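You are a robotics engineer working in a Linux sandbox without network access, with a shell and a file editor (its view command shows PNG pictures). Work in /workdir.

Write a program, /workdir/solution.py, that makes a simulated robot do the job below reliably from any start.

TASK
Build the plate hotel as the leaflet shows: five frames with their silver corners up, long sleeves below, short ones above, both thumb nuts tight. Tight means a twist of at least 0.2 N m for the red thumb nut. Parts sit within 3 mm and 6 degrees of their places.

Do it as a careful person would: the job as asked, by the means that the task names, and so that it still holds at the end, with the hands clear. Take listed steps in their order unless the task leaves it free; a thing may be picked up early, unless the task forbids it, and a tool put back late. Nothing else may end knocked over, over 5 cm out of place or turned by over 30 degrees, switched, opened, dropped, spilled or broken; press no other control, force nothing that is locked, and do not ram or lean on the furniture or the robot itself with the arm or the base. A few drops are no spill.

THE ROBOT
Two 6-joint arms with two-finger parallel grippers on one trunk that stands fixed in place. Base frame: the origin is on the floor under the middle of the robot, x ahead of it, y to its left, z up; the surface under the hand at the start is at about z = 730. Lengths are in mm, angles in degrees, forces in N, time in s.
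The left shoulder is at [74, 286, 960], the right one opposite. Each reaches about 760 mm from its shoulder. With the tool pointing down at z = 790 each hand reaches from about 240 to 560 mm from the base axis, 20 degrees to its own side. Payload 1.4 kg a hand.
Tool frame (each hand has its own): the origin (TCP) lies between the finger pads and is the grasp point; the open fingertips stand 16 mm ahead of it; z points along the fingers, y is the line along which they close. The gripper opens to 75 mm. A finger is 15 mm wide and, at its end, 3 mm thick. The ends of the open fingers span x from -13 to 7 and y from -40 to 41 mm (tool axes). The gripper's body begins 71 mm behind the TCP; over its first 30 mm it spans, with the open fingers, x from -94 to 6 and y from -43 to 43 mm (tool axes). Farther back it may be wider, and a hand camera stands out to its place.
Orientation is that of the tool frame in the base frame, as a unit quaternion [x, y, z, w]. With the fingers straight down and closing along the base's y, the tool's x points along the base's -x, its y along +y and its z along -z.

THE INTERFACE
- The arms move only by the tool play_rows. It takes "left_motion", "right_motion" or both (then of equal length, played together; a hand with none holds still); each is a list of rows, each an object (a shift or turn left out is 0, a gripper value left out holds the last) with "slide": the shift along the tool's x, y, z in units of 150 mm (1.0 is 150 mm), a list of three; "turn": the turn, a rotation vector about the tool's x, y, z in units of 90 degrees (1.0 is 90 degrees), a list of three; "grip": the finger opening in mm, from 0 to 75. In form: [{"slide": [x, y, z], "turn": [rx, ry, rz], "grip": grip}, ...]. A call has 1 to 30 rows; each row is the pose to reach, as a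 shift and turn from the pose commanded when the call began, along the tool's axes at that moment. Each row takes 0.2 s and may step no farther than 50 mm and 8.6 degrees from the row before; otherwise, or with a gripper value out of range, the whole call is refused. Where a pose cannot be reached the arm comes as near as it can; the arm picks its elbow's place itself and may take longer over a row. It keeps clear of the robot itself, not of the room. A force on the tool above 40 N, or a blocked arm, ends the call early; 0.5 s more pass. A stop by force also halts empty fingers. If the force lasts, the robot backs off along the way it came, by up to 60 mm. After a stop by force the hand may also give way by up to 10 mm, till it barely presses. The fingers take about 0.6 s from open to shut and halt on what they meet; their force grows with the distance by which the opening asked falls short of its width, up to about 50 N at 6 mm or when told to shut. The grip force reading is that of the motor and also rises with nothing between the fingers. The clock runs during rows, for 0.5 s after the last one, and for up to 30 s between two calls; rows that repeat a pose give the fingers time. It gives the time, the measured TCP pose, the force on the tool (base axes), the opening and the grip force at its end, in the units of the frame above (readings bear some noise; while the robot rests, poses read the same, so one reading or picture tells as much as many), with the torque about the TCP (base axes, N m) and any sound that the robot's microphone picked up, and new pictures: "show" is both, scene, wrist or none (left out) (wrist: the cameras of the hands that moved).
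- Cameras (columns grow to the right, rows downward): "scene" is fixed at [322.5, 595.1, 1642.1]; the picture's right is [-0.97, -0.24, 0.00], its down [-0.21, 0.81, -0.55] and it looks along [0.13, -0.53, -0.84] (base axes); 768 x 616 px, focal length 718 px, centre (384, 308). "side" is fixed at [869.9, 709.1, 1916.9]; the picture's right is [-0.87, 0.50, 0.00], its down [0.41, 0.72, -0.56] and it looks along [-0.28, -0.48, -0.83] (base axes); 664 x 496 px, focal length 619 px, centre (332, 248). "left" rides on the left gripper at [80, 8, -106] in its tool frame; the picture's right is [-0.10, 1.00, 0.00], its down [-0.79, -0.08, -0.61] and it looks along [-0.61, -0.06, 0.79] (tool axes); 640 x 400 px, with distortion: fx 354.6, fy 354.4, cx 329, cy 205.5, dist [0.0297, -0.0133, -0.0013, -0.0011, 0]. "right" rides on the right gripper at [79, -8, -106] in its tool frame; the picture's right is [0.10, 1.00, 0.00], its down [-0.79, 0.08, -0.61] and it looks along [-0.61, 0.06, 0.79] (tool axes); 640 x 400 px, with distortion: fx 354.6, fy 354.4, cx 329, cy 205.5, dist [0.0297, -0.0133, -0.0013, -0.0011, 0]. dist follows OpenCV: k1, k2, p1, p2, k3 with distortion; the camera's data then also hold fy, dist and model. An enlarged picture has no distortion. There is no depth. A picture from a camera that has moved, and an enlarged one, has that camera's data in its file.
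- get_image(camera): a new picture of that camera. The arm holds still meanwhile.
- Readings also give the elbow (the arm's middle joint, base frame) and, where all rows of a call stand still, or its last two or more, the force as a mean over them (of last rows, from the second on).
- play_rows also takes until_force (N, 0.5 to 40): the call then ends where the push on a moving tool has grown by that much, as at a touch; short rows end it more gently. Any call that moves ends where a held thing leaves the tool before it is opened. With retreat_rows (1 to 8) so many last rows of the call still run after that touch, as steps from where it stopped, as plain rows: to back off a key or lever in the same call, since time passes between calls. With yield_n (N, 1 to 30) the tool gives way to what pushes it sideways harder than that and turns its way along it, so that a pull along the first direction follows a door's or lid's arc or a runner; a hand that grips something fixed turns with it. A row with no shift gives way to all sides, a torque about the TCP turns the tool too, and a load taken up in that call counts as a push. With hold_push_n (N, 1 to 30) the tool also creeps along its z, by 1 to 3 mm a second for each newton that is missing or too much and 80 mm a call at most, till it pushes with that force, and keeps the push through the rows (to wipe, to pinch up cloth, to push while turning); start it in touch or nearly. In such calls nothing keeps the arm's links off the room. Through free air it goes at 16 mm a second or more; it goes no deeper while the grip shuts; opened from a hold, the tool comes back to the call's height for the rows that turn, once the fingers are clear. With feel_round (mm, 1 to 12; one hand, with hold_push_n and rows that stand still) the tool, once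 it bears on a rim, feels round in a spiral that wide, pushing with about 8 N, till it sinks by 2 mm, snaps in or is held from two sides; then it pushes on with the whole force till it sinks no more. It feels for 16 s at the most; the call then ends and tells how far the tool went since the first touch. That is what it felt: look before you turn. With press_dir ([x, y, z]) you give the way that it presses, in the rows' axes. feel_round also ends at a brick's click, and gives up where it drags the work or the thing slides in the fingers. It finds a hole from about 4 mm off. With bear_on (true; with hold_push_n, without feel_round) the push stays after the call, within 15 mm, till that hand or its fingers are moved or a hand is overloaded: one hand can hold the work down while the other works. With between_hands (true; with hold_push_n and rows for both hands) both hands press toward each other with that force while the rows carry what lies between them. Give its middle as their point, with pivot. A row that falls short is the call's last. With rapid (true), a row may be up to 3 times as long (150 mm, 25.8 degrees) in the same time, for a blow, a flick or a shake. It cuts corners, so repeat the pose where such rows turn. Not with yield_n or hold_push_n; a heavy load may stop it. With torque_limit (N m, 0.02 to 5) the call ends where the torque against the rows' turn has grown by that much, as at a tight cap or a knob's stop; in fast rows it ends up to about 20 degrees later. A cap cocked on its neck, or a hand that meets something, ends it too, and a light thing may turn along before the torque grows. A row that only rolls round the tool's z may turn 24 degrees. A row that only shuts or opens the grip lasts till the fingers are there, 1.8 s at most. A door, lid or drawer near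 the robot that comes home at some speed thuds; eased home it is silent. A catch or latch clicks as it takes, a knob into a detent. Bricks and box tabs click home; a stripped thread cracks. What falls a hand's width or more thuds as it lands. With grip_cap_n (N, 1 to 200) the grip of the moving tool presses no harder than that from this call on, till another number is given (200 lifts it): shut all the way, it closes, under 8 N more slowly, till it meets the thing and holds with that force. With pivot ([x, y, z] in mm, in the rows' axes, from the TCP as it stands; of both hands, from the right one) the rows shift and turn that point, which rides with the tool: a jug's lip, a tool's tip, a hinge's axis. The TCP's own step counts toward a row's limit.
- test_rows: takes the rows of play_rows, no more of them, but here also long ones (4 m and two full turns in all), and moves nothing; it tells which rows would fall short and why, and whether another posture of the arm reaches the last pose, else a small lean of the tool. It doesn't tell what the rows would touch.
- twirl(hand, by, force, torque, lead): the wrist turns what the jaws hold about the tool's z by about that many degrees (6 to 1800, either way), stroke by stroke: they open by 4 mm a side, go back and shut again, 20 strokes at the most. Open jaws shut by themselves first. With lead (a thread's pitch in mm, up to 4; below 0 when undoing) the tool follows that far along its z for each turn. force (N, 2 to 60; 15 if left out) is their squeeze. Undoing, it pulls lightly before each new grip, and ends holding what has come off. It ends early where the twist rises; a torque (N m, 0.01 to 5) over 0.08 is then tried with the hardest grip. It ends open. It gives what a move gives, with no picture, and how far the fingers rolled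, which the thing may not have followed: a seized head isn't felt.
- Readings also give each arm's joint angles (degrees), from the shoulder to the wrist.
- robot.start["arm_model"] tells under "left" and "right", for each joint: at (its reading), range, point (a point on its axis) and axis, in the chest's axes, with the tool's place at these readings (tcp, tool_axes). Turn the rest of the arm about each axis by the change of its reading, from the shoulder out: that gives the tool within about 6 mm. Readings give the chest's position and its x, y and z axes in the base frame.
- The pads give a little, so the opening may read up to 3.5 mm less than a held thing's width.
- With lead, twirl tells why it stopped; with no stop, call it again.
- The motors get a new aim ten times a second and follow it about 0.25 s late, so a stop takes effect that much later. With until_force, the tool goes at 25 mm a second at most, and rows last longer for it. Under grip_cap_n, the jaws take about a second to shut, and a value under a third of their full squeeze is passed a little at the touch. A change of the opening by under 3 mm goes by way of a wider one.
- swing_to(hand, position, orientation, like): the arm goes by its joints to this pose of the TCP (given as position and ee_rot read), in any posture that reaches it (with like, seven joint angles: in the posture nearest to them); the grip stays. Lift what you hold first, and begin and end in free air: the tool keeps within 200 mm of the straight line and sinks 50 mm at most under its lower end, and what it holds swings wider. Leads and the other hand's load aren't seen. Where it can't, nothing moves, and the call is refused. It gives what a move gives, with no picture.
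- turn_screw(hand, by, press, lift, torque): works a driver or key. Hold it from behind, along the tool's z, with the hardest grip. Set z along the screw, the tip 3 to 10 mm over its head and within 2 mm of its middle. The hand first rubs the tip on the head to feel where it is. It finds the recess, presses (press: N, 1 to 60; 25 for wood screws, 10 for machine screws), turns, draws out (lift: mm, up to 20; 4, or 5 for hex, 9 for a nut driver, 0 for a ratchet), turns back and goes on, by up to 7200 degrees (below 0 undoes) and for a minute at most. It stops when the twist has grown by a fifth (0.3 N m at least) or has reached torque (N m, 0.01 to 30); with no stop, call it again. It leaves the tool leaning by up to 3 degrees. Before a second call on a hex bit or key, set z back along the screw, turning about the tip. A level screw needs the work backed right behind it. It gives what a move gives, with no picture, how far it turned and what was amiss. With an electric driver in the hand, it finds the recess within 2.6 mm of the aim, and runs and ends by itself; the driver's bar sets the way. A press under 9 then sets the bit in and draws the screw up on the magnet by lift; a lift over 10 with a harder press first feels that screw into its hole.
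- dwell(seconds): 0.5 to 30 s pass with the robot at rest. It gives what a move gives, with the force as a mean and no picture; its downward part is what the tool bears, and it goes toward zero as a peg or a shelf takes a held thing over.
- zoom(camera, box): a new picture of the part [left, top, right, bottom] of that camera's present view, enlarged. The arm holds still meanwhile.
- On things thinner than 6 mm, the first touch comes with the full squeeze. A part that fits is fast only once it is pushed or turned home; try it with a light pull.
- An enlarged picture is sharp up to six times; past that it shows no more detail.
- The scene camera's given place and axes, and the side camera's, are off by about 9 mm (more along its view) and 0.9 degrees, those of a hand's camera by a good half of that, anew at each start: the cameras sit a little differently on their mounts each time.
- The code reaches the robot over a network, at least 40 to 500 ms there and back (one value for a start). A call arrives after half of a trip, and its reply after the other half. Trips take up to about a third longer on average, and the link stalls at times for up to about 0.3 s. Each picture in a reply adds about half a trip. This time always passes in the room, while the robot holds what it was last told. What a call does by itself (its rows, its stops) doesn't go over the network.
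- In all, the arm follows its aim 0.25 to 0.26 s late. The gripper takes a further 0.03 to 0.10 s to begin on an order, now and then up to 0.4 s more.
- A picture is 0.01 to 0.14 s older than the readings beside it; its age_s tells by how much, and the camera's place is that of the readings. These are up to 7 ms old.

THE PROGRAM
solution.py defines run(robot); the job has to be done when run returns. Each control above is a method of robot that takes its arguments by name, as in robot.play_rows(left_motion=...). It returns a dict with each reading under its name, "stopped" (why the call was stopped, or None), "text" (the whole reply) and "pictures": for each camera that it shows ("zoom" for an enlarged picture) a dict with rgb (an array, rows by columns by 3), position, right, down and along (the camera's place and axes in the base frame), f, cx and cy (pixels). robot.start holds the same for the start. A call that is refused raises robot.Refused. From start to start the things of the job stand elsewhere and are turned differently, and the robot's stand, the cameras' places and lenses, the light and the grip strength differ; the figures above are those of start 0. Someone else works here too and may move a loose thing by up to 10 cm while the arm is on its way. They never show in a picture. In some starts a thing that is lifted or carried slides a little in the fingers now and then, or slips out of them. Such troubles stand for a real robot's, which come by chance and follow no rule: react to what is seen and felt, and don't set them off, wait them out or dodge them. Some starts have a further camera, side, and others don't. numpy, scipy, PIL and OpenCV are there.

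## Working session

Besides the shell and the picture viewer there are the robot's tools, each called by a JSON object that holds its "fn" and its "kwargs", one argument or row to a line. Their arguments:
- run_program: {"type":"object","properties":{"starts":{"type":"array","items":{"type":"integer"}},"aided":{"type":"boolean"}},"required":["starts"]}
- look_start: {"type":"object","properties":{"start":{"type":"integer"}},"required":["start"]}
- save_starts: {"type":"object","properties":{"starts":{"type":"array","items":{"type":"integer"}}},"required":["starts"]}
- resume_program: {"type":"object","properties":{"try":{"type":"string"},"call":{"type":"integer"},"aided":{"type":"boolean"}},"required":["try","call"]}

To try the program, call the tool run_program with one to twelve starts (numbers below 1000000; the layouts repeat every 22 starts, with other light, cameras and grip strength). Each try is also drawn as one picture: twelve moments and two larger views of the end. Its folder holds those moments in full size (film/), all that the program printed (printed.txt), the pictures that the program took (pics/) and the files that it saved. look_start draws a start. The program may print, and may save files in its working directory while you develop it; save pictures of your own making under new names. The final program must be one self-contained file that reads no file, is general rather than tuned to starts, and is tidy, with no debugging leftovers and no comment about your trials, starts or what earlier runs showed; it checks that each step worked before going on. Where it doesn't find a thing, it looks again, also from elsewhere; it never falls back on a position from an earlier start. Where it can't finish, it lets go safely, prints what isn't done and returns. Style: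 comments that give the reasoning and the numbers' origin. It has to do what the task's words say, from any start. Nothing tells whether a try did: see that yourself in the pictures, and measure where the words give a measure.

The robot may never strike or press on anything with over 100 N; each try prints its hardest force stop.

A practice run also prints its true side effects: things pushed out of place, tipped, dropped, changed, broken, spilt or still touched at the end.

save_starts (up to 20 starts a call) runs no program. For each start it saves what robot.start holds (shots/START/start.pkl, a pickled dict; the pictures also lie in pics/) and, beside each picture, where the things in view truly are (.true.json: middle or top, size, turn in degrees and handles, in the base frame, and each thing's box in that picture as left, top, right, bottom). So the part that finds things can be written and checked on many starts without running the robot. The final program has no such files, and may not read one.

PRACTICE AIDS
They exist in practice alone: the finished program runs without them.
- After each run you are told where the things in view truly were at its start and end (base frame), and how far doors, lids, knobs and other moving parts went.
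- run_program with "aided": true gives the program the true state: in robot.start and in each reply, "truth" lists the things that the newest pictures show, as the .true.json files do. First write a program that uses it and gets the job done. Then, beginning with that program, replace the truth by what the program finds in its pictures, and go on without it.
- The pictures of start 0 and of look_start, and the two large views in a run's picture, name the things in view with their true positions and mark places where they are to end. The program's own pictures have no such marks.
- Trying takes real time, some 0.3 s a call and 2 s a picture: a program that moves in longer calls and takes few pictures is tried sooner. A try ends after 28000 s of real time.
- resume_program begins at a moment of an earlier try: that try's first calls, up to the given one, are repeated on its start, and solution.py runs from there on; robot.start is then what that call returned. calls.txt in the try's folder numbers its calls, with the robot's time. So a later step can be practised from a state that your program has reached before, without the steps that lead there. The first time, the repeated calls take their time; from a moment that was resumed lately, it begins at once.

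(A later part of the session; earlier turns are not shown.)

```bash
cd /workdir/dev; cat m5.py m4.py
```

```text
# ---------------------------------------------------------------- finding things

CELL = 3.5
GROUND = np.stack(np.meshgrid(np.arange(170, 920, CELL), np.arange(-640, 600, CELL), TABLE + 7, indexing='ij'), -1)[:, :, 0]
# The peg plate lies across the table, right in front of the robot.
PLATE_AREA = (GROUND[..., 0] > 230) & (GROUND[..., 0] < 560) & (abs(GROUND[..., 1]) < 180)


@lru_cache(None)
def stencils(kind):
    """Yaws, and for each a flat part from above: weights that sum to 1 where it is dark, to -1 next to that."""
    shape, steps = SHAPES[kind], np.arange(-38, 39) * CELL
    X = np.stack(np.meshgrid(steps, steps, shape.height, indexing='ij'), -1)[:, :, 0]
    yaws, out = np.arange(84, 97, 2) * DEG if kind == 'plate' else np.arange(24) * np.pi / 24, []
    for yaw in yaws:
        d = shape.distance(X @ about(2, yaw))
        dark, light = d == 0, (d > 3) & (d < 18)
        if kind == 'plate':
            dark = (d > 0) & (d < CELL)
            light = (d < 14) & ~dark
        out.append(np.float32(dark / dark.sum() - light / light.sum()))
    return yaws, out


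def flat_guesses(view, eye, hidden, kind):
    """Poses at which the picture, laid onto the table, looks like a flat part of this kind."""
    X = apply(inv(eye), GROUND)
    uv = view.px(X)
    known = view.inside(uv) & (X[..., 2] > 50) & (sample(np.float32(hidden), uv) == 0)
    if known.sum() < 500:
        return []
    level = sample(view.mix('dark'), uv)
    level = np.uint8(np.where(known, level, np.percentile(level[known], 60)))
    if kind == 'plate':
        # It is hardly lighter than the table, but a thin dark seam runs round it.
        like = np.clip(cv2.morphologyEx(level, cv2.MORPH_BLACKHAT, np.ones((5, 5))) / (level + 1.) / .1, 0, 1)
    else:
        table = cv2.blur(cv2.dilate(cv2.medianBlur(level, 7), np.ones((41, 41))), (41, 41))
        like = np.clip((.75 - level / (table + 1.)) / .25, 0, 1) - .5
    yaws, masks = stencils(kind)
    scores = np.array([cv2.filter2D(np.float32(like * known), -1, mask) for mask in masks])
    best = scores.max(0)
    likely = (best > .25) & PLATE_AREA if kind == 'plate' else best > .55
    peaks = sorted(np.argwhere(likely & (best == cv2.dilate(best, np.ones((17, 17))))), key=lambda p: -best[tuple(p)])
    return [flat(*GROUND[i, j, :2], yaws[scores[:, i, j].argmax()]) for i, j in peaks[:6]]


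def blobs(view, colour):
    """Convex outlines of the patches of a colour."""
    patches = cv2.findContours(view.patches(colour), cv2.RETR_EXTERNAL, cv2.CHAIN_APPROX_NONE)[0]
    return [np.float32(cv2.convexHull(p)[:, 0]) for p in patches if cv2.contourArea(p) > 25]


def barrel_guesses(view, eye, hidden, kind, floor):
    """Poses, standing or lying, that explain the patches of a small part's colour."""
    shape, found = SHAPES[kind], []
    # A sleeve is alike at both ends; a nut may also lie the other way round, or on its head.
    turns = np.r_[[np.eye(3)], about(2, np.arange(12) * np.pi / 12) @ about(1, np.pi / 2)]
    turns = np.r_[turns, turns @ about(0, np.pi)] if kind == 'nut' else turns
    for blob in blobs(view, shape.colour):
        moments = cv2.moments(blob)
        middle = np.array([moments['m10'], moments['m01']]) / moments['m00']
        ray, options = eye[:3, :3] @ view.ray(middle), []
        if ray[2] > -.2 or hidden[int(middle[1]), int(middle[0])] or not view.inside(blob, 2).all():
            continue
        for R in turns:
            rise = shape.height / 2 if abs(R[2, 2]) > .5 else shape.radius
            at = lambda z: eye[:3, 3] + ray * (z + rise - eye[2, 3]) / ray[2]
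            T = pose(at(floor(at(TABLE + 3))) - shape.height / 2 * R[:, 2], R)
            drawn = cv2.convexHull(np.float32(view.px(apply(inv(eye) @ T, np.concatenate(shape.hulls)))))
            common = cv2.intersectConvexConvex(drawn, blob)[0]
            # Most parts stand, so standing wins a near tie.
            options.append((common / (cv2.contourArea(drawn) + moments['m00'] - common) + .03 * (R[2, 2] > .5), T))
        overlap, T = max(options, key=lambda o: o[0])
        if overlap > .6:
            found.append(T)
    return found


KIT = {'base': 1, 'frame': 5, 'long': 4, 'short': 4, 'nut': 2}
SINGLE = ('plate', 'base')


class World(Belief):
    """The belief, kept in step with what pictures show: parts turn up, move and vanish."""

    def __init__(self, arms):
        super().__init__(arms)
        self.fallen = set()

    def middle(self, part):
        return apply(self.where(part), [0, 0, part.shape.height / 2])

    def lose(self, part):
        self.forget(part)
        self.fallen.add(part.kind)

    def missing(self):
        """The kinds of which fewer are known than there should be."""
        return [kind for kind, count in {'plate': 1, **KIT}.items() if sum(p.kind == kind for p in self.parts) < count]

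    def room(self):
        """The peg plate's place, by which the table and all around it are known; None till it is found."""
        plates = self.loose('plate')
        return flat(*self.where(plates[0])[:2, 3], wrap(yaw_of(self.where(plates[0])) + np.pi / 2, np.pi)) if plates else None

    def on_table(self, p, margin=0.):
        """The table as measured from the peg plate, less the corner in which the leaflet stands."""
        x, y, _ = np.moveaxis(apply(inv(self.room()), p), -1, 0)
        return (x > margin - 125) & (abs(y) < 490 - margin) & (x < np.where(y > -130 - margin, 335, 500) - margin)

    def floor(self, p):
        """Height of what lies under a point: the table, or the top of a flat thing."""
        return max([TABLE] + [TABLE + part.shape.height for part in self.loose(*SINGLE)
                              if (abs(apply(inv(self.where(part)), p)[:2]) < part.shape.bounds[:2, 1]).all()])

    def survey(self, view):
        """Measure all parts in a view, and look for new ones.  Gives the parts that it showed."""
        eye, seen = self.where(view), []
        # Large near parts go first: they set the camera's pose right for the small ones.
        for part in sorted(self.parts, key=lambda p: (p.shape.colour != 'dark', norm(self.middle(p) - eye[:3, 3]))):
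            if part.holder is None or part.holder in SIGN:
                fit = self.see(view, part)
                if fit.taken or fit.share > .35 and self.trace_down(view, part):
                    seen.append(part)
                    part.votes = min(part.votes + 1, 2)
                elif fit.share > .6 and seen and part.holder is None:
                    part.votes = max(part.votes - 1, 0)
        for kind in ('plate', *KIT):
            if kind not in SINGLE or not any(p in seen or p.votes == 2 for p in self.loose(kind)):
                seen += self.discover(view, kind, seen)
        self.parts = [p for p in self.parts if p.votes > 0 or p.kind in SINGLE]
        return seen

    def trace_down(self, view, part):
        """Whether a loose flat part is seen near where it was believed to be: it may have been pushed."""
        if part.holder is not None or part.shape.colour != 'dark':
            return False
        before = self.P.copy()
        self.loosen(part, 12, .5, 7, .05)
        seen = self.see(view, part, .75).taken
        self.P = self.P if seen else before
        return seen

    def discover(self, view, kind, seen):
        """Add the parts of a kind that a view shows besides those seen; each replaces what was thought to be there."""
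        eye, found, small = self.where(view), [], isinstance(SHAPES[kind], Barrel)
        known = [p for p in self.parts if p.kind != 'plate' and (p in seen or p.holder is not None)]
        hidden = np.isfinite(self.depths(view, [p for p in known if p.shape.colour == SHAPES[kind].colour]))
        # A part that has fallen may have come to rest on another, higher and aslant.
        up, tilt = (6, 4) if kind in self.fallen else (1.5, 1.5) if small else (.1, .05)

        def replaced(old, T):
            if old in known + found or old.kind in SINGLE:
                return old.kind == kind and kind in SINGLE
            return isinstance(old.shape, Barrel) == small and norm(self.middle(old) - T[:3, 3]) < (20 if small else 70)

        for T in barrel_guesses(view, eye, hidden, kind, self.floor) if small else flat_guesses(view, eye, hidden, kind):
            if self.room() is not None and not self.on_table(T[:3, 3], -25):
                continue
            part, before = Part(kind), self.parts
            self.parts = [old for old in before if not replaced(old, T)]
            self.put(part, T, (40, up, 10, tilt))
            if not self.see(view, part, .72, self.doubt(part, 4, max(up, 1), 4, max(tilt, 1))).taken:
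                self.parts = before
            elif kind in SINGLE:
                self.restack(part)
                return [part]
            else:
                found.append(part)
        return found

    def restack(self, base):
        """What was stacked on a base that has been found anew goes with it, each part on the rod that it was on."""
        for part in self.stack() if base.kind == 'base' else ():
            if self.where(base)[:3, 0] @ self.where(part.holder)[:3, 0] < 0:
                part.rest = pose(R=about(2, np.pi)) @ part.rest
            part.holder = base

    def stack(self):
        return [p for p in self.parts if isinstance(p.holder, Part)]

    def turned_over(self, view, part):
        """Whether a view fits a part clearly better the other way up; if so, that is believed from now on."""
        T, hidden = self.relation(view, part)[0], self.cover(view, part)
        over = pose([0, 0, part.shape.bounds[2, 1]], about(0, np.pi))
        same, other = (Fit(view, part.shape, T @ turn, self.doubt(part, 3, 1.5, 2, 1.5), hidden, True).sharp
                       for turn in (np.eye(4), over))
        say('  way up', part.kind, same, other)  # DEV
        if other > same + .06:
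            self.put(part, self.where(part) @ over, (5, 2, 2, 2))
        return other > same + .06


# ---------------------------------------------------------------- moving and looking

def paced(side, path, stride):
    """Rows along a path of joint angles: one for each stride in mm, shorter ones at both ends."""
    fine = np.concatenate([np.linspace(a, b, 12, endpoint=False) for a, b in zip(path, path[1:])] + [path[-1:]])
    change = np.diff(fk(side, fine), axis=0)
    # A turn of the hand or of a joint counts as the way of a point 250 mm off its axis.
    turn = np.maximum(norm(norm(change[:, :3, :3])) / np.sqrt(2), abs(np.diff(fine, axis=0)).max(1))
    way = np.r_[0, np.cumsum(np.maximum(norm(change[:, :3, 3]), 250 * turn))]
    shares = np.r_[.6, np.ones(int(way[-1] / stride)), .45, .15]
    return np.stack([np.interp(way[-1] * np.cumsum(shares) / shares.sum(), way, q) for q in fine.T], -1)


class Rig:
    """The robot with what is believed of it: moves to true poses and takes pictures."""

    def __init__(self, robot):
        self.robot, self.reply = robot, robot.start
        if restore(self): return  # DEV
        self.arms = {side: Arm(side, robot.start) for side in SIGN}
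        self.world = Planner(self.arms)
        self.views = {name: View(name, picture) for name, picture in robot.start['pictures'].items()}
        for side, arm in self.arms.items():
            self.world.mounts[side] = inv(arm.read_pose) @ self.views[side].given

    def note(self, reply):
        self.reply = reply
        for arm in self.arms.values():
            arm.read(reply)

    def take_charge(self, side):
        """Swing to where the hand is: that is the one move after which its command is known for certain."""
        arm = self.arms[side]
        q = np.clip(arm.q + arm.lead(arm.q), LOW, HIGH)
        T = fk(side, q)
        try:
            self.note(self.robot.swing_to(hand=side, position=T[:3, 3].tolist(), like=self.reply[side + '_joint angles'],
                                          orientation=Rotation.from_matrix(T[:3, :3]).as_quat().tolist()))
        except self.robot.Refused:
            say('swing refused', side)  # DEV
            return
        arm.command, arm.way, arm.astray = q, np.zeros(6), bool(self.reply['stopped'])

    def send(self, tracks, grip=None, **options):
        """Play tracks of joint commands, of equal length; grip is an opening for all hands that take part."""
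        tracks = {side: np.clip(track, LOW, HIGH) for side, track in tracks.items()}
        tracks = subdivided(tracks, {side: self.arms[side].command for side in tracks})
        grip = {} if grip is None else {'grip': float(grip)}
        for i in range(0, max(map(len, tracks.values())), 30):
            rows = {s + '_motion': rows_for(s, self.arms[s].command, t[i:i + 30], grip) for s, t in tracks.items()}
            self.note(self.robot.play_rows(**rows, **options))
            for side, track in tracks.items():
                self.arms[side].command = track[i:i + 30][-1]
                self.arms[side].astray |= 'short by' in self.reply['text']
            log(self)  # DEV
            if self.reply['stopped']:
                # A stop sets the commands of both arms to about where they are.
                for arm in self.arms.values():
                    arm.command, arm.astray = arm.q, True
                raise Mishap(self.reply['stopped'])
        for arm in self.arms.values():
            arm.pass_to(arm.q)

    def follow(self, paths, grip=None, free=True, **options):
        """Lead arms along paths of true joint angles.  In free air they have to arrive."""
        tracks = {}
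        for side, path in paths.items():
            tracks[side] = self.arms[side].commands([q - self.world.slack(side, q) for q in np.r_[path, path[-1:]]])
        self.send(tracks, grip, **options)
        for side in paths if free else ():
            arm = self.arms[side]
            if abs(arm.strain()).max() > 4 * DEG:
                arm.astray = True
                say('held up', arm.strain() / DEG)  # DEV
                raise Mishap('the %s arm is held up' % side)

    def go(self, side, T, stride=30., **options):
        """Move a hand along the straight line to a pose."""
        q, room = ik(side, blend(self.world.where(side), T, 6))
        if room.min() < 0:
            raise Mishap('the %s hand cannot reach so far' % side)
        self.follow({side: paced(side, np.r_[[self.world.joints(side)], q], stride)}, **options)

    def rise(self, side, height, stride):
        """Lift a hand straight up, by as much of this height as its reach allows."""
        poses = shifted(self.world.where(side), np.outer(np.linspace(0, height, 12), UP))
        self.go(side, poses[np.argmax(np.r_[ik(side, poses[1:])[1] < 2, True])], stride, free=False)

    def together(self, poses, stride, **options):
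        """Move both hands in step through equally many poses."""
        paths = {side: np.r_[[self.world.joints(side)], ik(side, T)[0]] for side, T in poses.items()}
        rows = max(len(paced(side, path, stride)) for side, path in paths.items())
        t = np.interp(np.arange(1, rows + 1), [0, rows - 1, rows], [0, 1 - .3 / rows, 1])
        self.follow({side: np.stack([np.interp(t, np.linspace(0, 1, len(q)), q) for q in path.T], -1)
                     for side, path in paths.items()}, **options)

    def travel(self, side, q, **options):
        """Move an arm to a posture, round all that is in the way."""
        if abs(q - self.world.joints(side)).max() > 2 * DEG or options:
            if self.arms[side].astray:
                self.take_charge(side)
            path = self.world.route(side, q)
            if path is None:
                self.rise(side, 50, 12)
                path = self.world.route(side, q)
            if path is None:
                raise Mishap('there is no clear way for the %s arm' % side)
            self.follow({side: paced(side, path, 36.)}, **options)

    def grip(self, sides, opening, **options):
        self.send({side: [self.arms[side].command] for side in sides}, opening, **options)

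    def grips(self, side, width):
        """The pads give by up to 3.5 mm."""
        return -4.5 < self.arms[side].opening - width < 2

    def shut(self, sides, width, force=200):
        """Close on things of this width, and tell whether they are held.  Fingers that start late get more time."""
        for _ in range(3):
            self.grip(sides, 0, grip_cap_n=force)
            if all(self.arms[side].opening < width + 1 for side in sides):
                break
        return all(self.grips(side, width) for side in sides)

    def nudge(self, side, step):
        """Turn some joints a little.  The others get a command in the middle of their friction, and so stay."""
        arm, way, rows = self.arms[side], np.sign(step), 1 + int(abs(step).max() / (.35 * DEG))
        first = arm.q + arm.lead(arm.q) + way * (arm.friction(arm.q) + LASH * (1 - way * arm.play))
        arm.way, arm.moved = np.where(way != 0, way, arm.way), way != 0
        self.send({side: [first + step * (k + 1) / rows for k in range(rows)]})

    def trim(self, side, goal, points, tolerance, tries, weights):
        """Bring points of the tool to where they lie at the goal pose; gives what is left, in mm.

        Each joint that moves errs, the elbow most, so the fewest and lightest joints do it."""
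        arm, owed = self.arms[side], np.zeros(6)
        for attempt in range(tries + 1):
            T = self.world.where(side)
            here = apply(T, points)
            miss = (apply(goal, points) - here) * weights
            turn = T[:3, :3] @ untwist(inv(T) @ goal)[3:]
            say('   trim', (miss / weights).ravel(), turn / DEG)  # DEV
            if norm(miss).max() < tolerance or attempt == tries:
                return norm(miss).max()
            places, axes = chain(side, arm.q)[1:]
            A = np.concatenate([(np.cross(axes, p - places) * weights).T for p in here] + [30 * axes.T])
            b, options = np.r_[miss.ravel(), 30 * turn], []
            for used in np.array(list(np.ndindex((2,) * 6)))[1:]:
                step = used * np.linalg.solve((A * used).T @ (A * used) + 15 ** 2 * np.eye(6), (A * used).T @ b)
                risk = norm(A.T) * used * JUDDER * np.where(np.sign(step) == arm.way, 1, 1.3)
                options.append((norm(A @ step - b) ** 2 + risk @ risk, step))
            # A joint that stuck gets the last step on top, or at least its judder.
            step, before = min(options, key=lambda o: o[0])[1], arm.q
            step = step + owed * (owed * step > 0)
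            self.nudge(side, step)
            owed = np.sign(step) * np.maximum(abs(step), JUDDER) * (abs(arm.q - before) < .3 * abs(step))

    def sink(self, side, depth):
        """Lower a hand by its shoulder alone: at the height of the rod tips that is straight down."""
        places, axes = chain(side, self.arms[side].q)[1:]
        self.nudge(side, depth * np.eye(6)[1] / -np.cross(axes[1], self.world.where(side)[:3, 3] - places[1])[2])

    def jiggle(self, side, point):
        """Press a point of the tool down with 4 N while a side force of 2.5 N circles, to shake a hole down its chamfer.

        That is half of what would tip the base.  The elbow is left to stick; the other joints are led past their friction."""
        arm = self.arms[side]
        T, places, axes = chain(side, arm.q)
        bend = lambda force: (np.cross(apply(T, point) - places, force) * axes).sum(1) / 1000 / STIFFNESS
        pressing = arm.q + arm.lead(arm.q) + bend(-4 * UP) + arm.friction(arm.q) * np.eye(6)[1]
        asides = [bend(2.5 * turn[:, 0]) for turn in about(2, np.arange(9) * 45 * DEG)]
        arm.way, arm.moved = np.zeros(6), np.zeros(6, bool)
        self.send({side: [pressing + aside + np.sign(aside) * arm.friction(arm.q) * [1, 0, 0, 1, 1, 1] for aside in asides] + [pressing]})

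    def view_of(self, camera, picture):
        view = View(camera, picture)
        if camera in SIGN:
            # A hand camera's data tell the arm's pose more finely, and more lately, than the readings.
            arm = self.arms[camera]
            arm.q = ik(camera, view.given @ inv(self.world.mounts[camera]))[0]
            arm.pass_to(arm.q)
        return view

    def look(self, camera):
        reply = self.robot.get_image(camera=camera)
        TRUTH[:] = reply.get('truth') or []  # DEV
        return self.view_of(camera, reply['pictures'][camera])

    def zoom(self, camera, points, margin):
        """Enlarge the part of a camera's view that shows these points of the room, with a margin in mm."""
        view = self.views[camera]
        X = apply(inv(self.world.where(view)), points)
        uv, pad = view.px(X), margin * view.f[0] / max(X[:, 2].min(), 50)
        half = np.clip(((np.ptp(uv, axis=0) / 2 + pad) / view.size).max(), 1 / 12, .5) * view.size
        middle = np.clip((uv.min(0) + uv.max(0)) / 2, half, view.size - half)
        box = [int(v) for v in np.r_[middle - half, middle + half]]
        return self.view_of(camera, self.robot.zoom(camera=camera, box=box)['pictures']['zoom'])
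```

```bash
cd /workdir/dev; sed -n 1,260p m6.py
```

```text
# ---------------------------------------------------------------- planning

class Mishap(Exception):
    """A step did not go as planned."""


OTHER = {'left': 'right', 'right': 'left'}
# Gaps are told apart up to FAR.  PAD is the middle of the pads' tips in the tool frame, HOVER the
# height above a grasp from which the hand takes its last look and at which it clears standing sleeves.
FAR, PAD, HOVER = 30., np.array([-2.5, 0, 12.]), 55.
# A rod would roll out from between the very tips, so it is held farther in.
PALM = np.array([-7., 0, 4.])
# The room that the finished hotel takes up, and the room round it in which nothing is set down.
TOWER, YARD = (Slab('dark', [(-102 - m, 102 + m, -52 - m, 52 + m, 0, 218)], [], 8) for m in (0, 23))
# A stacked frame together with the space under it, which no hand is to enter.
STOREY = Slab('dark', [(-68, 68, -47, 47, -40, 12), (-99, 99, -15.5, 15.5, -40, 12)], SILVER_CORNERS, 8)


def beads(a, b, n, radius):
    return np.c_[np.linspace(a, b, n), np.full(n, radius)]


@lru_cache(None)
def hand_balls(side):
    """Balls (x, y, z, radius) in the tool frame that cover the shut hand, and the way in which each opens."""
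    finger = np.concatenate([beads((6 - r, y, z), (x + r, y, z), 4, r) for z, x, y, r in (
        (14.5, -10, 1.5, 2.5), (9, -14, 2, 3), (3, -20, 2.5, 3.5), (-4, -26, 3.5, 4.5), (-13, -34, 5, 6),
        (-24, -43, 8, 8), (-38, -55, 11, 11), (-56, -75, 14, 14))])
    y = 9 * SIGN[side]
    body = np.concatenate([beads((x, -30, -86), (x, 30, -86), 4, 19) for x in (-9, -32, -56, -79)] + [
        beads((0, -38, -63), (0, 38, -63), 6, 10), beads((-89, -38, -76), (-89, 38, -76), 13, 10),
        beads((-44, 0, -115), (-44, 0, -175), 3, 37), beads((5, y, -122), (70, y, -122), 7, 10), [(92, y, -122, 18)]])
    opens = np.outer(np.repeat([.5, -.5, 0], [len(finger), len(finger), len(body)]), [0, 1, 0, 0])
    return np.r_[finger, finger * [1, -1, 1, 1], body], opens


def balls(side, q, opening, held=np.zeros((0, 3))):
    """The balls of a hand, the points that it holds, and its arm, for an array of postures."""
    T, places, axes = chain(side, q)
    shut, opens = hand_balls(side)
    own = np.r_[shut + opens * opening, np.c_[held, np.full(len(held), 2)]]
    own = np.dstack([own[:, :3] @ T[:, :3, :3].transpose(0, 2, 1) + T[:, None, :3, 3], np.tile(own[:, 3], (len(q), 1))])
    shoulder, elbow, knuckle, wrist = places[:, 1:5].transpose(1, 0, 2)
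    links = ((shoulder + elbow) / 2, elbow, 3, 38), (elbow, knuckle, 7, 42), (knuckle, wrist - 70 * axes[:, 4], 3, 40)
    return np.hstack([own] + [np.dstack([np.linspace(a, b, n, axis=1), np.full((len(q), n), r)]) for a, b, n, r in links])


def spread(points, poses):
    """Points as balls, at each of an array of poses."""
    X = points @ poses[:, :3, :3].transpose(0, 2, 1) + poses[:, None, :3, 3]
    return np.dstack([X, np.zeros(X.shape[:2])])


class Cloud:
    """Balls as an obstacle."""

    def __init__(self, cloud):
        self.centres, self.radii = cloud[:, :3], cloud[:, 3]
        self.bounds = np.stack([(self.centres.T - self.radii).min(1), (self.centres.T + self.radii).max(1)], -1)

    def distance(self, X):
        return (norm(X[:, None] - self.centres) - self.radii).min(1)


def gap(cloud, shape, T=np.eye(4)):
    """For each row of balls, its least distance from a shape at T."""
    extent = apply(T, corners(*shape.bounds.ravel()))
    reach = cloud[..., 3:] + FAR
    row, column = np.nonzero(((cloud[..., :3] + reach > extent.min(0)) & (cloud[..., :3] - reach < extent.max(0))).all(-1))
    out, near = np.full(len(cloud), FAR), cloud[row, column]
    np.minimum.at(out, row, shape.distance(apply(inv(T), near[:, :3])) - near[:, 3])
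    return out


def holding(p, azimuth, tilt):
    """The tool pose that has its pads at p."""
    return tool(p, azimuth, tilt) @ pose(-PAD)


def bearing(side, p):
    """Distance and direction of a place from a shoulder."""
    d = np.asarray(p)[..., :2] - root(side)[:2]
    return norm(d), np.arctan2(d[..., 1], d[..., 0])


def sweep(start, goal, turn):
    """Poses on the way along the table from one place to another, with this turn on the way."""
    t = np.linspace(0, 1, 9)
    return pose(start[:3, 3] + np.outer(t, (goal - start)[:3, 3]), about(2, yaw_of(start) + t * turn))


class Haul:
    """How a hand holds one of the rods to drag the base.  A rod is round, so the hand need not turn with it."""

    def __init__(self, side, end, height, tilt, aside):
        self.side, self.pad, self.tilt, self.aside = side, np.array([end * SPAN, 0, height, 1]), tilt * DEG, aside * DEG

    def poses(self, way, back=0.):
        """Tool poses for poses of the base; with `back`, so many mm before the rod."""
        pads = (way @ self.pad)[..., :3]
        azimuth = bearing(self.side, pads)[1] + self.aside
        return tool(pads - back * about(2, azimuth)[..., 0] + back / 3 * UP, azimuth, self.tilt) @ pose(-PALM)


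class Grasp:
    """The tool's pose in a part's frame when it holds it (`held`), and when it comes to take it.

    The two differ where the hand comes askew or rolled: the pads then turn the part as they shut."""

    def __init__(self, pad, azimuth, tilt, width, threads, cost=0., askew=0, roll=0):
        self.coming = tool(pad, (azimuth + askew) * DEG, tilt * DEG, roll * DEG) @ pose(-PAD)
        self.tilt = np.arctan2(np.sin(tilt * DEG) * np.cos(roll * DEG), np.cos(tilt * DEG))
        self.held = holding(pad, azimuth * DEG, self.tilt)
        self.width, self.opening = width, width + 18 + abs(askew + roll) / 3
        self.threads, self.cost = threads, cost


def pitch_of(T):
    """How a part at T rests, as its turn about its own y: 0 upright, 90 or 270 lying, 180 on its head."""
    return round(np.arctan2(-T[2, 0], T[2, 2]) / (90 * DEG)) % 4 * 90


@lru_cache(None)
def grasps(kind, side, pitch):
    """A tilted hand reaches farther and can follow a part farther down its rod, but its camera hangs lower."""
    if kind == 'frame':
        # Across an ear and the short bar behind it, a frame can't droop and the rod passes between the
        # fingers.  The other grasps only serve to fetch it; one that comes askew turns the frame as it shuts.
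        spots = [((75.5, 0, 11), 47, a) for a in (-90, 90)] + [
            ((x, y, z), width, a) for x, y, z, width in ((-38, 39, 10, 16), (0, 39, 10, 16), (38, 39, 10, 16), (86, 0, 8, 31))
            for a in (0, 180)]
        return [Grasp(pad, azimuth, tilt, width, azimuth == -90 * SIGN[side] and not askew,
                      abs(tilt - 38) / 3 + abs(askew) + (width != 47) * abs(pad[0]) / 4, askew)
                for pad, width, azimuth in spots for tilt in (22, 28, 34, 40, 45, 50) for askew in (0, -16, 16)
                if (tilt > 40 or not askew) and pitch == 0]
    width, height = 2 * SHAPES[kind].radius, {'long': 28, 'short': 15, 'nut': 13}[kind]
    if pitch == 0:
        # At the very end of its reach the hand takes a sleeve by its top, rolled to keep its camera off the table.
        return [Grasp((0, 0, height), 0, tilt, width, True, abs(tilt - 37) / 2) for tilt in (15, 22, 28, 33, 38, 44, 50, 56)] + [
            Grasp((-2, 0, SHAPES[kind].height - 4), 0, tilt, width, False, tilt / 2 + roll / 2, roll=roll * SIGN[side])
            for tilt, roll in ((54, 0), (58, 0), (61, 0), (64, 35), (66, 45), (70, 55))]
    if kind != 'nut':
        return [Grasp((0, 0, height), 0, tilt, width, tilt <= 100, abs(tilt - 75) / 3) for tilt in range(60, 141, 10)]
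    # At the table a hand can tilt from -38 to 55 degrees, which is just enough to give a nut a quarter turn.
    return [Grasp((0, 0, 5.5 if pitch == 180 else 11.5), 0, pitch + tilt, width, False) for tilt in (-38, -35, 0, 30, 52, 55)]


class Hold:
    """One way to take a part that stands at `stance`: its cost, the arm's balls, the parts in the way."""

    def __init__(self, part, side, grasp, stance, cost, cloud):
        self.part, self.side, self.grasp, self.stance, self.cost, self.cloud = part, side, grasp, stance, cost, cloud
        self.pose, self.blockers, self.shut_in, self.failures = stance @ grasp.coming, [], False, 0

    def resembles(self, other):
        apart = self.pose - other.pose
        return self.side == other.side and norm(apart[:3, 3]) < 25 and abs(apart[:3, :3]).max() < .2

    def can_rest(self, pitch):
        """Whether the hand's tilt allows it to set the part down at this pitch."""
        return pitch == pitch_of(self.stance) or -39 * DEG < wrap(self.grasp.tilt - pitch * DEG) < 56 * DEG


class Planner(World):
    """Chooses grasps, places, viewpoints and ways by reach and by clearance."""

    def __init__(self, arms):
        super().__init__(arms)
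        self.failed_holds, self.failed_views, self.site = [], [], None

    @contextmanager
    def supposing(self, part, T):
        """Plan for a while as if a loose part were at T."""
        was, part.rest = part.rest, T @ inv(twist(self.x[self.slots[part]]))
        try:
            yield
        finally:
            part.rest = was

    def base(self):
        return self.loose('base')[0]

    def held(self, side):
        return next((p for p in self.parts if p.holder == side), None)

    def solid(self, part):
        """A part as an obstacle: a shape and its pose."""
        return STOREY if part.kind == 'frame' and part in self.stack() else part.shape, self.where(part)

    def end(self, side):
        """Each arm serves the rod on its own side; this is the way to that rod along the base's x."""
        return np.sign(self.where(self.base())[1, 0]) * SIGN[side]

    def threaded(self, side):
        return [p for p in self.stack() if p.rest[0, 3] * self.end(side) > -9]

    def top(self, side):
        """How high the base and what is stacked on it reach at a side's rod."""
        return SHAPES['base'].height + sum(p.shape.height for p in self.threaded(side))

    def due(self):
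        """The sides whose rods are ready for the next part."""
        return [side for side in SIGN if self.top(side) <= self.top(OTHER[side])]

    def seat(self, kind, side, foot, azimuth=0.):
        """A part's pose on a side's rod, its foot so high above the table, held from this azimuth."""
        T = self.where(self.base()) @ pose([0, 0, foot], about(2, (self.end(side) < 0) * np.pi))
        return T if kind == 'frame' else pose(apply(T, [SPAN, 0, 0]), about(2, np.asarray(azimuth, float)))

    def postures(self, side, T):
        """Joint angles for tool poses, and a cost that grows toward the ends of reach and is endless beyond."""
        q, room = ik(side, T)
        read = q - self.x[self.slots[side, 'zero']]
        spare = np.minimum(read - LOW, HIGH - read).min(-1) / DEG
        cost = 60 / np.maximum(room, 1) + 40 / np.maximum(spare, 1) + 8 * q[..., 4] ** 2
        return q, np.where((room > 2.5) & (spare > 4) & (abs(q[..., 4]) < 75 * DEG), cost, np.inf)

    def cloud(self, side, q):
        """Balls of an arm with what it now holds."""
        part = self.held(side)
        held = [] if part is None else [apply(inv(self.where(side)) @ self.where(part), part.shape.skin)]
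        return balls(side, q, self.arms[side].opening, *held)

    def room_gap(self, cloud, leaflet=True):
        """Distance from the table, from the trunk, and from the walls and the leaflet as they stand about the peg plate.

        The leaflet leans back from somewhere beyond 295 mm.  A part that lies farther off shows that it isn't there."""
        gaps = [cloud[..., 2] - TABLE, box_distance(cloud[..., :3], TRUNK) - 12]
        if self.room() is not None:
            x, y, z = apply(inv(self.room()), cloud[..., :3]).transpose(2, 0, 1)
            gaps += [488 - abs(y), np.maximum(295 + z / 5 - x, -90 - y)][:1 + leaflet]
        return np.minimum((np.min(gaps, 0) - cloud[..., 3]).min(1), FAR)

    def clearance(self, cloud, but=(), arm=None):
        """Distance from the room, from all parts that no hand holds, and from an arm as it stands."""
        gaps = [gap(cloud, *self.solid(p)) for p in self.parts if p.holder not in SIGN and p not in but]
        if arm:
            gaps.append(gap(cloud, Cloud(self.cloud(arm, self.joints(arm)[None])[0] + [0, 0, 0, 12])))
        return np.min([self.room_gap(cloud)] + gaps, 0)

    def route(self, side, goal):
        """The shortest clear way to a posture, by a raised and drawn-in posture near each end; None if there is none."""
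        ends, stops = np.array([self.joints(side), goal]), []
        clear = lambda q: self.clearance(self.cloud(side, q), arm=OTHER[side])
        moves = np.array(np.meshgrid([0, -50, -110, -190], [0, -70, 70], [0, 40, 90, 160, 250])).reshape(3, -1).T
        for q in ends:
            vias = pose(moves @ about(2, q[0]).T) @ fk(side, q)
            vias, cost = self.postures(side, np.r_[vias[1:], tool(vias[:, :3, 3], q[0], 25 * DEG)])
            vias = vias[np.isfinite(cost)]
            stops.append(np.r_[[q], vias[clear(vias) > 12]])
        least, tips = clear(ends), fk(side, ends)[:, :3, 3]

        @lru_cache(None)
        def shortfall(a, b):
            """The way should keep 22 mm clear, except near its ends, where it must only not come closer."""
            q = paced(side, np.array([a, b]), 14.)
            wanted = (least - 2 + .25 * norm(fk(side, q)[:, None, :3, 3] - tips)).min(1).clip(None, 22)
            return ((wanted - clear(q)) / wanted.clip(4)).max()
```

```bash
cd /workdir/dev; sed -n 261,500p m6.py
```

```text
        paths = np.stack(np.broadcast_arrays(ends[0], stops[0][:, None], stops[1], goal), 2).reshape(-1, 4, 6)
        paths = paths[norm(np.diff(paths, axis=1) * [2, 2, 1.5, 1, 1, .7]).sum(1).argsort()[:2500]]
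        for leeway in (0, .4, .8):
            for path in paths:
                if all(shortfall(tuple(path[i]), tuple(path[i + 1])) <= leeway for i in (0, 2, 1)):
                    return path
        return None

    def stances(self, part, side):
        """The poses that a part may be taken to stand at, as it looks alike in all of them."""
        T, middle = self.where(part), self.middle(part)
        if part.kind == 'frame':
            return T @ pose(R=about(2, np.array([0, np.pi])))
        if abs(T[2, 2]) < .7:
            turn = about(2, np.arctan2(T[1, 2], T[0, 2])) @ about(1, np.pi / 2)
            turns = np.array([turn, turn @ about(2 if part.kind == 'nut' else 0, np.pi)])
        else:
            turns = about(2, bearing(side, middle)[1] + np.arange(-105, 106, 15) * DEG) @ about(1, np.pi * (T[2, 2] < 0))
        return pose(middle - part.shape.height / 2 * turns[..., 2], turns)

    def holds(self, part):
        """All ways in which a hand can reach a loose part without meeting anything fixed."""
        out = []
        for side in SIGN:
            every = self.stances(part, side)
            for pitch in set(map(pitch_of, every)):
                stances = every[[pitch_of(T) == pitch for T in every]]
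                for grasp in grasps(part.kind, side, pitch):
                    q, cost = self.postures(side, np.array([stances, pose(HOVER * UP) @ stances]) @ grasp.coming)
                    for i in np.flatnonzero(np.isfinite(cost.sum(0))):
                        out.append(Hold(part, side, grasp, stances[i], grasp.cost + cost[:, i].max(),
                                        balls(side, q[:, i], grasp.opening).reshape(-1, 4)))
        if not out:
            return []
        cloud = np.array([hold.cloud for hold in out])
        fixed = np.minimum(self.room_gap(cloud, leaflet=False), gap(cloud, part.shape, self.where(part)) + 3)
        for other in self.parts:
            if other is not part and other.holder not in SIGN:
                gaps = gap(cloud, *self.solid(other))
                if other.kind == 'plate':
                    fixed = np.minimum(fixed, gaps)
                for i in np.flatnonzero(gaps < 12):
                    out[i].cost += 12 - max(gaps[i], 0)
                    if other.kind == 'base' or other.holder is not None:
                        out[i].shut_in |= gaps[i] < 8
                    elif gaps[i] < 3 and other.kind != 'plate':
                        out[i].blockers.append(other)
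        for hold, least in zip(out, fixed):
            hold.failures = sum(map(hold.resembles, self.failed_holds))
            hold.cost += 2 * max(5 - least, 0) + 100 * len(hold.blockers) + 40 * hold.failures
        return sorted((hold for hold, least in zip(out, fixed) if least > .5), key=lambda hold: hold.cost)

    def threading(self, kind, side, held, width):
        """The cost of putting a part that is held so on a side's rod, and the azimuth to do it from."""
        azimuths = bearing(side, self.seat('nut', side, 0)[:3, 3])[1] + np.array([0, -12, 12]) * DEG
        seats = np.array([self.seat(kind, side, ROD_TOP + h, a) for a in azimuths for h in (24, -10)])
        q, cost = self.postures(side, seats @ held)
        cost = cost.reshape(-1, 2).max(1) + np.where(self.clearance(balls(side, q[1::2], width + 16)) > 0, 0, np.inf)
        return cost.min(), azimuths[cost.argmin()]

    def stroke(self, side, held):
        """The azimuths between which a hand can turn a nut on its rod, the anticlockwise one first."""
        azimuths = bearing(side, self.seat('nut', side, 0)[:3, 3])[1] + np.arange(-75, 76, 5) * DEG
        q, cost = self.postures(side, self.seat('nut', side, ROD_TOP - 5, azimuths) @ held)
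        nuts = [p for p in self.stack() if p.kind == 'nut']
        bad = (cost > 25) | (self.clearance(balls(side, q, 44), but=nuts) < 4)
        first, last = (np.argmax(np.r_[half[1:], True]) for half in (bad[15:], bad[15::-1]))
        return azimuths[15 + first], azimuths[15 - last]

    def depth(self, side, held, kind, azimuth, opening):
        """The least height of its foot to which a hand can follow a part down its rod."""
        feet = np.linspace(ROD_TOP - 10, self.top(side) + .5, 30)
        q, cost = self.postures(side, np.array([self.seat(kind, side, foot, azimuth) for foot in feet]) @ held)
        bad = np.isinf(cost) | (self.clearance(balls(side, q, opening)) < 3)
        return feet[np.argmax(np.r_[bad[1:], True])]

    def best_hold(self, part, side):
        """The cheapest way for a side to take a part and thread it, with its cost."""
        known, best = {}, (np.inf, None)
        for hold in self.holds(part):
            if hold.side == side and hold.grasp.threads and not hold.shut_in and hold.failures < 3 and hold.cost < best[0]:
                if hold.grasp not in known:
                    known[hold.grasp] = self.threading(part.kind, side, hold.grasp.held, hold.grasp.width)[0]
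                best = min(best, (hold.cost + known[hold.grasp], hold), key=lambda option: option[0])
        return best

    def fetching(self, part):
        """The ways to take a part only to put it elsewhere."""
        return [hold for hold in self.holds(part) if not hold.shut_in]

    def handy(self, part, sides):
        """Whether one of the sides can take a part and thread it, or any hand can stand a lying nut up."""
        if part.kind == 'nut' and self.where(part)[2, 2] < .7:
            return any(hold.can_rest(0) and hold.cost < 60 for hold in self.fetching(part))
        return min(self.best_hold(part, side)[0] for side in sides) < 90

    def spot(self, hold, pitch, sides, keep):
        """A free place at which this hold can set its part down at a pitch, and at which it is handy for the sides.

        `keep` lists further shapes, with their poses, that it has to stay clear of."""
        part, side, lying = hold.part, hold.side, pitch % 180
        rise = part.shape.radius if lying else part.shape.height / 2
        grid = np.stack(np.meshgrid(np.arange(220, 640, 20.), np.arange(-480, 481, 20.), TABLE + rise), -1).reshape(-1, 3)
        poses = pose(grid[self.on_table(grid, 25), None], about(2, np.arange(24) * 15 * DEG) @ about(1, pitch * DEG))
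        poses = poses.reshape(-1, 4, 4) @ pose(-part.shape.height / 2 * UP)
        q, cost = self.postures(side, poses @ hold.grasp.held)
        cost += self.postures(side, pose(HOVER * UP) @ poses @ hold.grasp.held)[1] / 4
        # A part is easiest to take some 420 mm from the shoulder, a frame across the arm, a lying sleeve along it.
        for served in sides:
            distance, direction = bearing(served, poses[:, :3, 3])
            axis = poses[:, :2, 2 if lying else 1]
            askew = abs(wrap(np.arctan2(axis[:, 1], axis[:, 0]) - direction, np.pi)) / DEG
            cost += (abs(distance - 420) / 5 + askew / 3 * bool(lying or part.kind == 'frame')) / len(sides)
        cost += norm(poses[:, :3, 3] - hold.stance[:3, 3]) / 40
        poses, q, cost = (a[np.isfinite(cost)] for a in (poses, q, cost))
        skin = spread(part.shape.skin, poses)
        others = keep + [(p.shape, self.where(p)) for p in self.parts if p.holder is None and p is not part]
        free = np.min([gap(skin, *other) for other in others], 0)
        cost += (FAR - free) + np.where((free > 14) & self.on_table(skin[..., :3], 15).all(1), 0, np.inf)
        order = np.argsort(cost)[:min(np.isfinite(cost).sum(), 600)]
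        order = order[self.clearance(balls(side, q[order], hold.grasp.opening), but=[part]) > .5]
        # Places that differ little from one that has been tried are passed over.
        tried, axis = [], 0 if part.kind == 'frame' else 2
        for T in poses[order]:
            if len(tried) < 30 and not any(norm((T - old)[:3, 3]) < 25 and norm((T - old)[:3, axis]) < .3 for old in tried):
                with self.supposing(part, T), self.supposing(self.base(), self.site):
                    if self.handy(part, sides):
                        return T
                tried.append(T)
        return None

    def station(self):
        """The way along which to drag the base, with the hands' hauls, and the parts to fetch away before that.

        Where the base may stay there are no hauls."""
        start, room = self.where(self.base()), self.room()
        goals = [flat(room[0, 3] + x, y, yaw * DEG)
                 for x in (110, 145, 180) for y in range(-120, 121, 30) for yaw in (72, 90, 108)]
        turns = [(T, wrap(yaw_of(T) + half - yaw_of(start))) for T in goals for half in (0, np.pi)]
        ways = np.array([sweep(start, start, 0)] + [sweep(start, T, turn) for T, turn in turns if abs(turn) < 115 * DEG])
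        cost, chores = np.zeros(len(ways)), [[] for _ in ways]
        for i, T in enumerate(ways[:, -1]):
            rods = sorted(apply(T, [(end * SPAN, 0, 0) for end in BOTH]), key=lambda p: -p[1])
            # Beyond 585 mm from its shoulder a hand has no room to turn a nut; it takes frames square to the base.
            far = max(bearing(side, rod)[0] for side, rod in zip(SIGN, rods))
            askew = abs(wrap(yaw_of(T) - np.pi / 2, np.pi)) / DEG
            cost[i] = max(far - 500, 0) + 2 * askew + 300 * (far > 585 or askew > 20)
        cost[1:] += 110 + 40 * len(self.stack()) + norm(ways[1:, -1] - start)[:, :3].sum(1) / 20
        for part in self.loose('plate', 'frame', 'long', 'short', 'nut'):
            gaps = TOWER.distance(spread(apply(self.where(part), part.shape.skin), inv(ways.reshape(-1, 4, 4)))[..., :3])
            gaps = gaps.min(1).reshape(len(ways), -1)
            swept = gaps.min(1) < np.minimum(10, gaps[:, 0] - 2)
            if part.kind == 'plate':
                cost[swept] = np.inf
                continue
            holds = self.holds(part)
            now = min([hold.cost for hold in holds if not hold.shut_in], default=np.inf)
            cloud = np.array([hold.cloud for hold in holds[::len(holds) // 40 + 1]])
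            for i in np.flatnonzero(np.isfinite(cost)):
                if swept[i] or holds and gap(cloud, TOWER, ways[i, -1]).max() < 10:
                    cost[i] += min(20 + now / 2, 900)
                    chores[i].append((now, part))
        for i in cost.argsort()[:np.isfinite(cost).sum()]:
            first = [part for now, part in sorted(chores[i], key=lambda chore: chore[0]) if now < np.inf]
            hauls = self.hauls(ways[i], first) if i else None
            if hauls or i == 0:
                say('station', i, ways[i, -1, :2, 3], yaw_of(ways[i, -1]) / DEG, cost[i], 'best', cost.min(), 'stay', cost[0], [(p.kind, self.where(p)[:2, 3].round(), round(c, 0)) for c, p in chores[i]])  # DEV
                self.site = ways[i, -1]
                return ways[i], hauls, first

    def hauls(self, way, but):
        """How both hands can drag the base along a way, once the parts `but` are gone; None if they can't.

        The lower they hold the rods the less the base tips, but the nearer the cameras come to the table."""
        options, own = {side: [] for side in SIGN}, [self.base()] + self.stack()
        heights = [h for h in (90, 110, 135, 165, 195) if h > max(map(self.top, SIGN)) + 25]
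        for side in SIGN:
            for height, tilt, aside in product(heights, (42, 50, 58, 64), (-20, 0, 20)):
                haul = Haul(side, np.sign(way[-1, 1, 0]) * SIGN[side], height, tilt, aside)
                q, cost = self.postures(side, np.r_[haul.poses(way[:1], 45), haul.poses(way), haul.poses(way[-1:], 45)])
                if np.isfinite(cost).all():
                    cloud = balls(side, q, 40)
                    if min(gap(c[None], SHAPES['base'], T)[0] for c, T in zip(cloud[1:], way)) > 5:
                        spare = self.clearance(cloud, but + own).min()
                        options[side].append((cost.max() + height / 4 + 3 * max(15 - spare, 0), haul, cloud, spare))
        pairs = product(*([option for option in options[side] if option[3] > 6] for side in SIGN))
        for a, b in sorted(pairs, key=lambda pair: pair[0][0] + pair[1][0])[:150]:
            if all(gap(x[None], Cloud(y))[0] > 20 for x, y in zip(a[2], b[2])):
                return a[1], b[1]
        return None

    def viewpoint(self, side, points, busy):
        """A posture from which a side's camera sees the points well, across the line of the other, busy hand."""
        aim, worker = points.mean(0), self.cloud(OTHER[side], busy[None])[0]
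        azimuth, rise, distance, pitch, aside = (a.ravel() for a in np.meshgrid(
            np.arange(24) * 15 * DEG, np.array([18, 30, 44]) * DEG, [240, 300, 370], np.array([16, 28]) * DEG,
            np.array([-18, 0, 18]) * DEG))
        # The camera looks 38 degrees off the fingers, which fill the far half of its picture.
        eyes = aim - distance[:, None] * tool(aim, azimuth, np.pi / 2 - rise)[:, :3, 2]
        T = tool(eyes, azimuth + aside, np.pi / 2 - rise - pitch) @ pose(-self.mounts[side][:3, 3])
        q, cost = self.postures(side, T)
        line = fk(OTHER[side], busy)[:3, :3] @ [0, 1, 0]
        cost += distance / 12 + rise / DEG / 4 + 15 * abs(aside) - 40 * (about(2, azimuth)[:, :, 0] @ line) ** 2
        q, cost, T, eyes = (a[np.isfinite(cost)] for a in (q, cost, T, eyes))
        cloud = balls(side, q, 75)
        cost += np.where(np.minimum(self.clearance(cloud), gap(cloud, Cloud(worker + [0, 0, 0, 20]))) > 25, 0, np.inf)
        shown = self.views_of(side, T, points) & ~self.behind(eyes, points, worker[worker[:, 3] > 2])
        cost += 80 * (1 - shown.mean(1)) + 30 * sum(norm(eyes - eye) < 90 for eye in self.failed_views)
        if not np.isfinite(cost).any():
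            raise Mishap('the %s hand finds no place to look from' % side)
        return q[cost.argmin()]

    def distrust(self, side):
        """Have later viewpoints keep away from where a hand's camera is now."""
        self.failed_views.append(apply(self.where(side), self.mounts[side][:3, 3]))

    def views_of(self, side, T, points):
        """Which points a hand's camera has in its picture from each tool pose; it sees 42 by 29 degrees to each side."""
        X = spread(points, inv(T @ self.mounts[side]))
        return (abs(X[..., :2]) < X[..., 2:3] * [.8, .5]).all(-1)

    @staticmethod
    def behind(eyes, points, cloud):
        """Which points the balls hide from each eye."""
        rays = (points - eyes[:, None])[:, :, None]
        to = (cloud[:, :3] - eyes[:, None])[:, None]
        t = np.clip((rays * to).sum(-1) / (rays * rays).sum(-1), 0, 1)
        return (norm(to - t[..., None] * rays) < cloud[:, 3]).any(-1)
```

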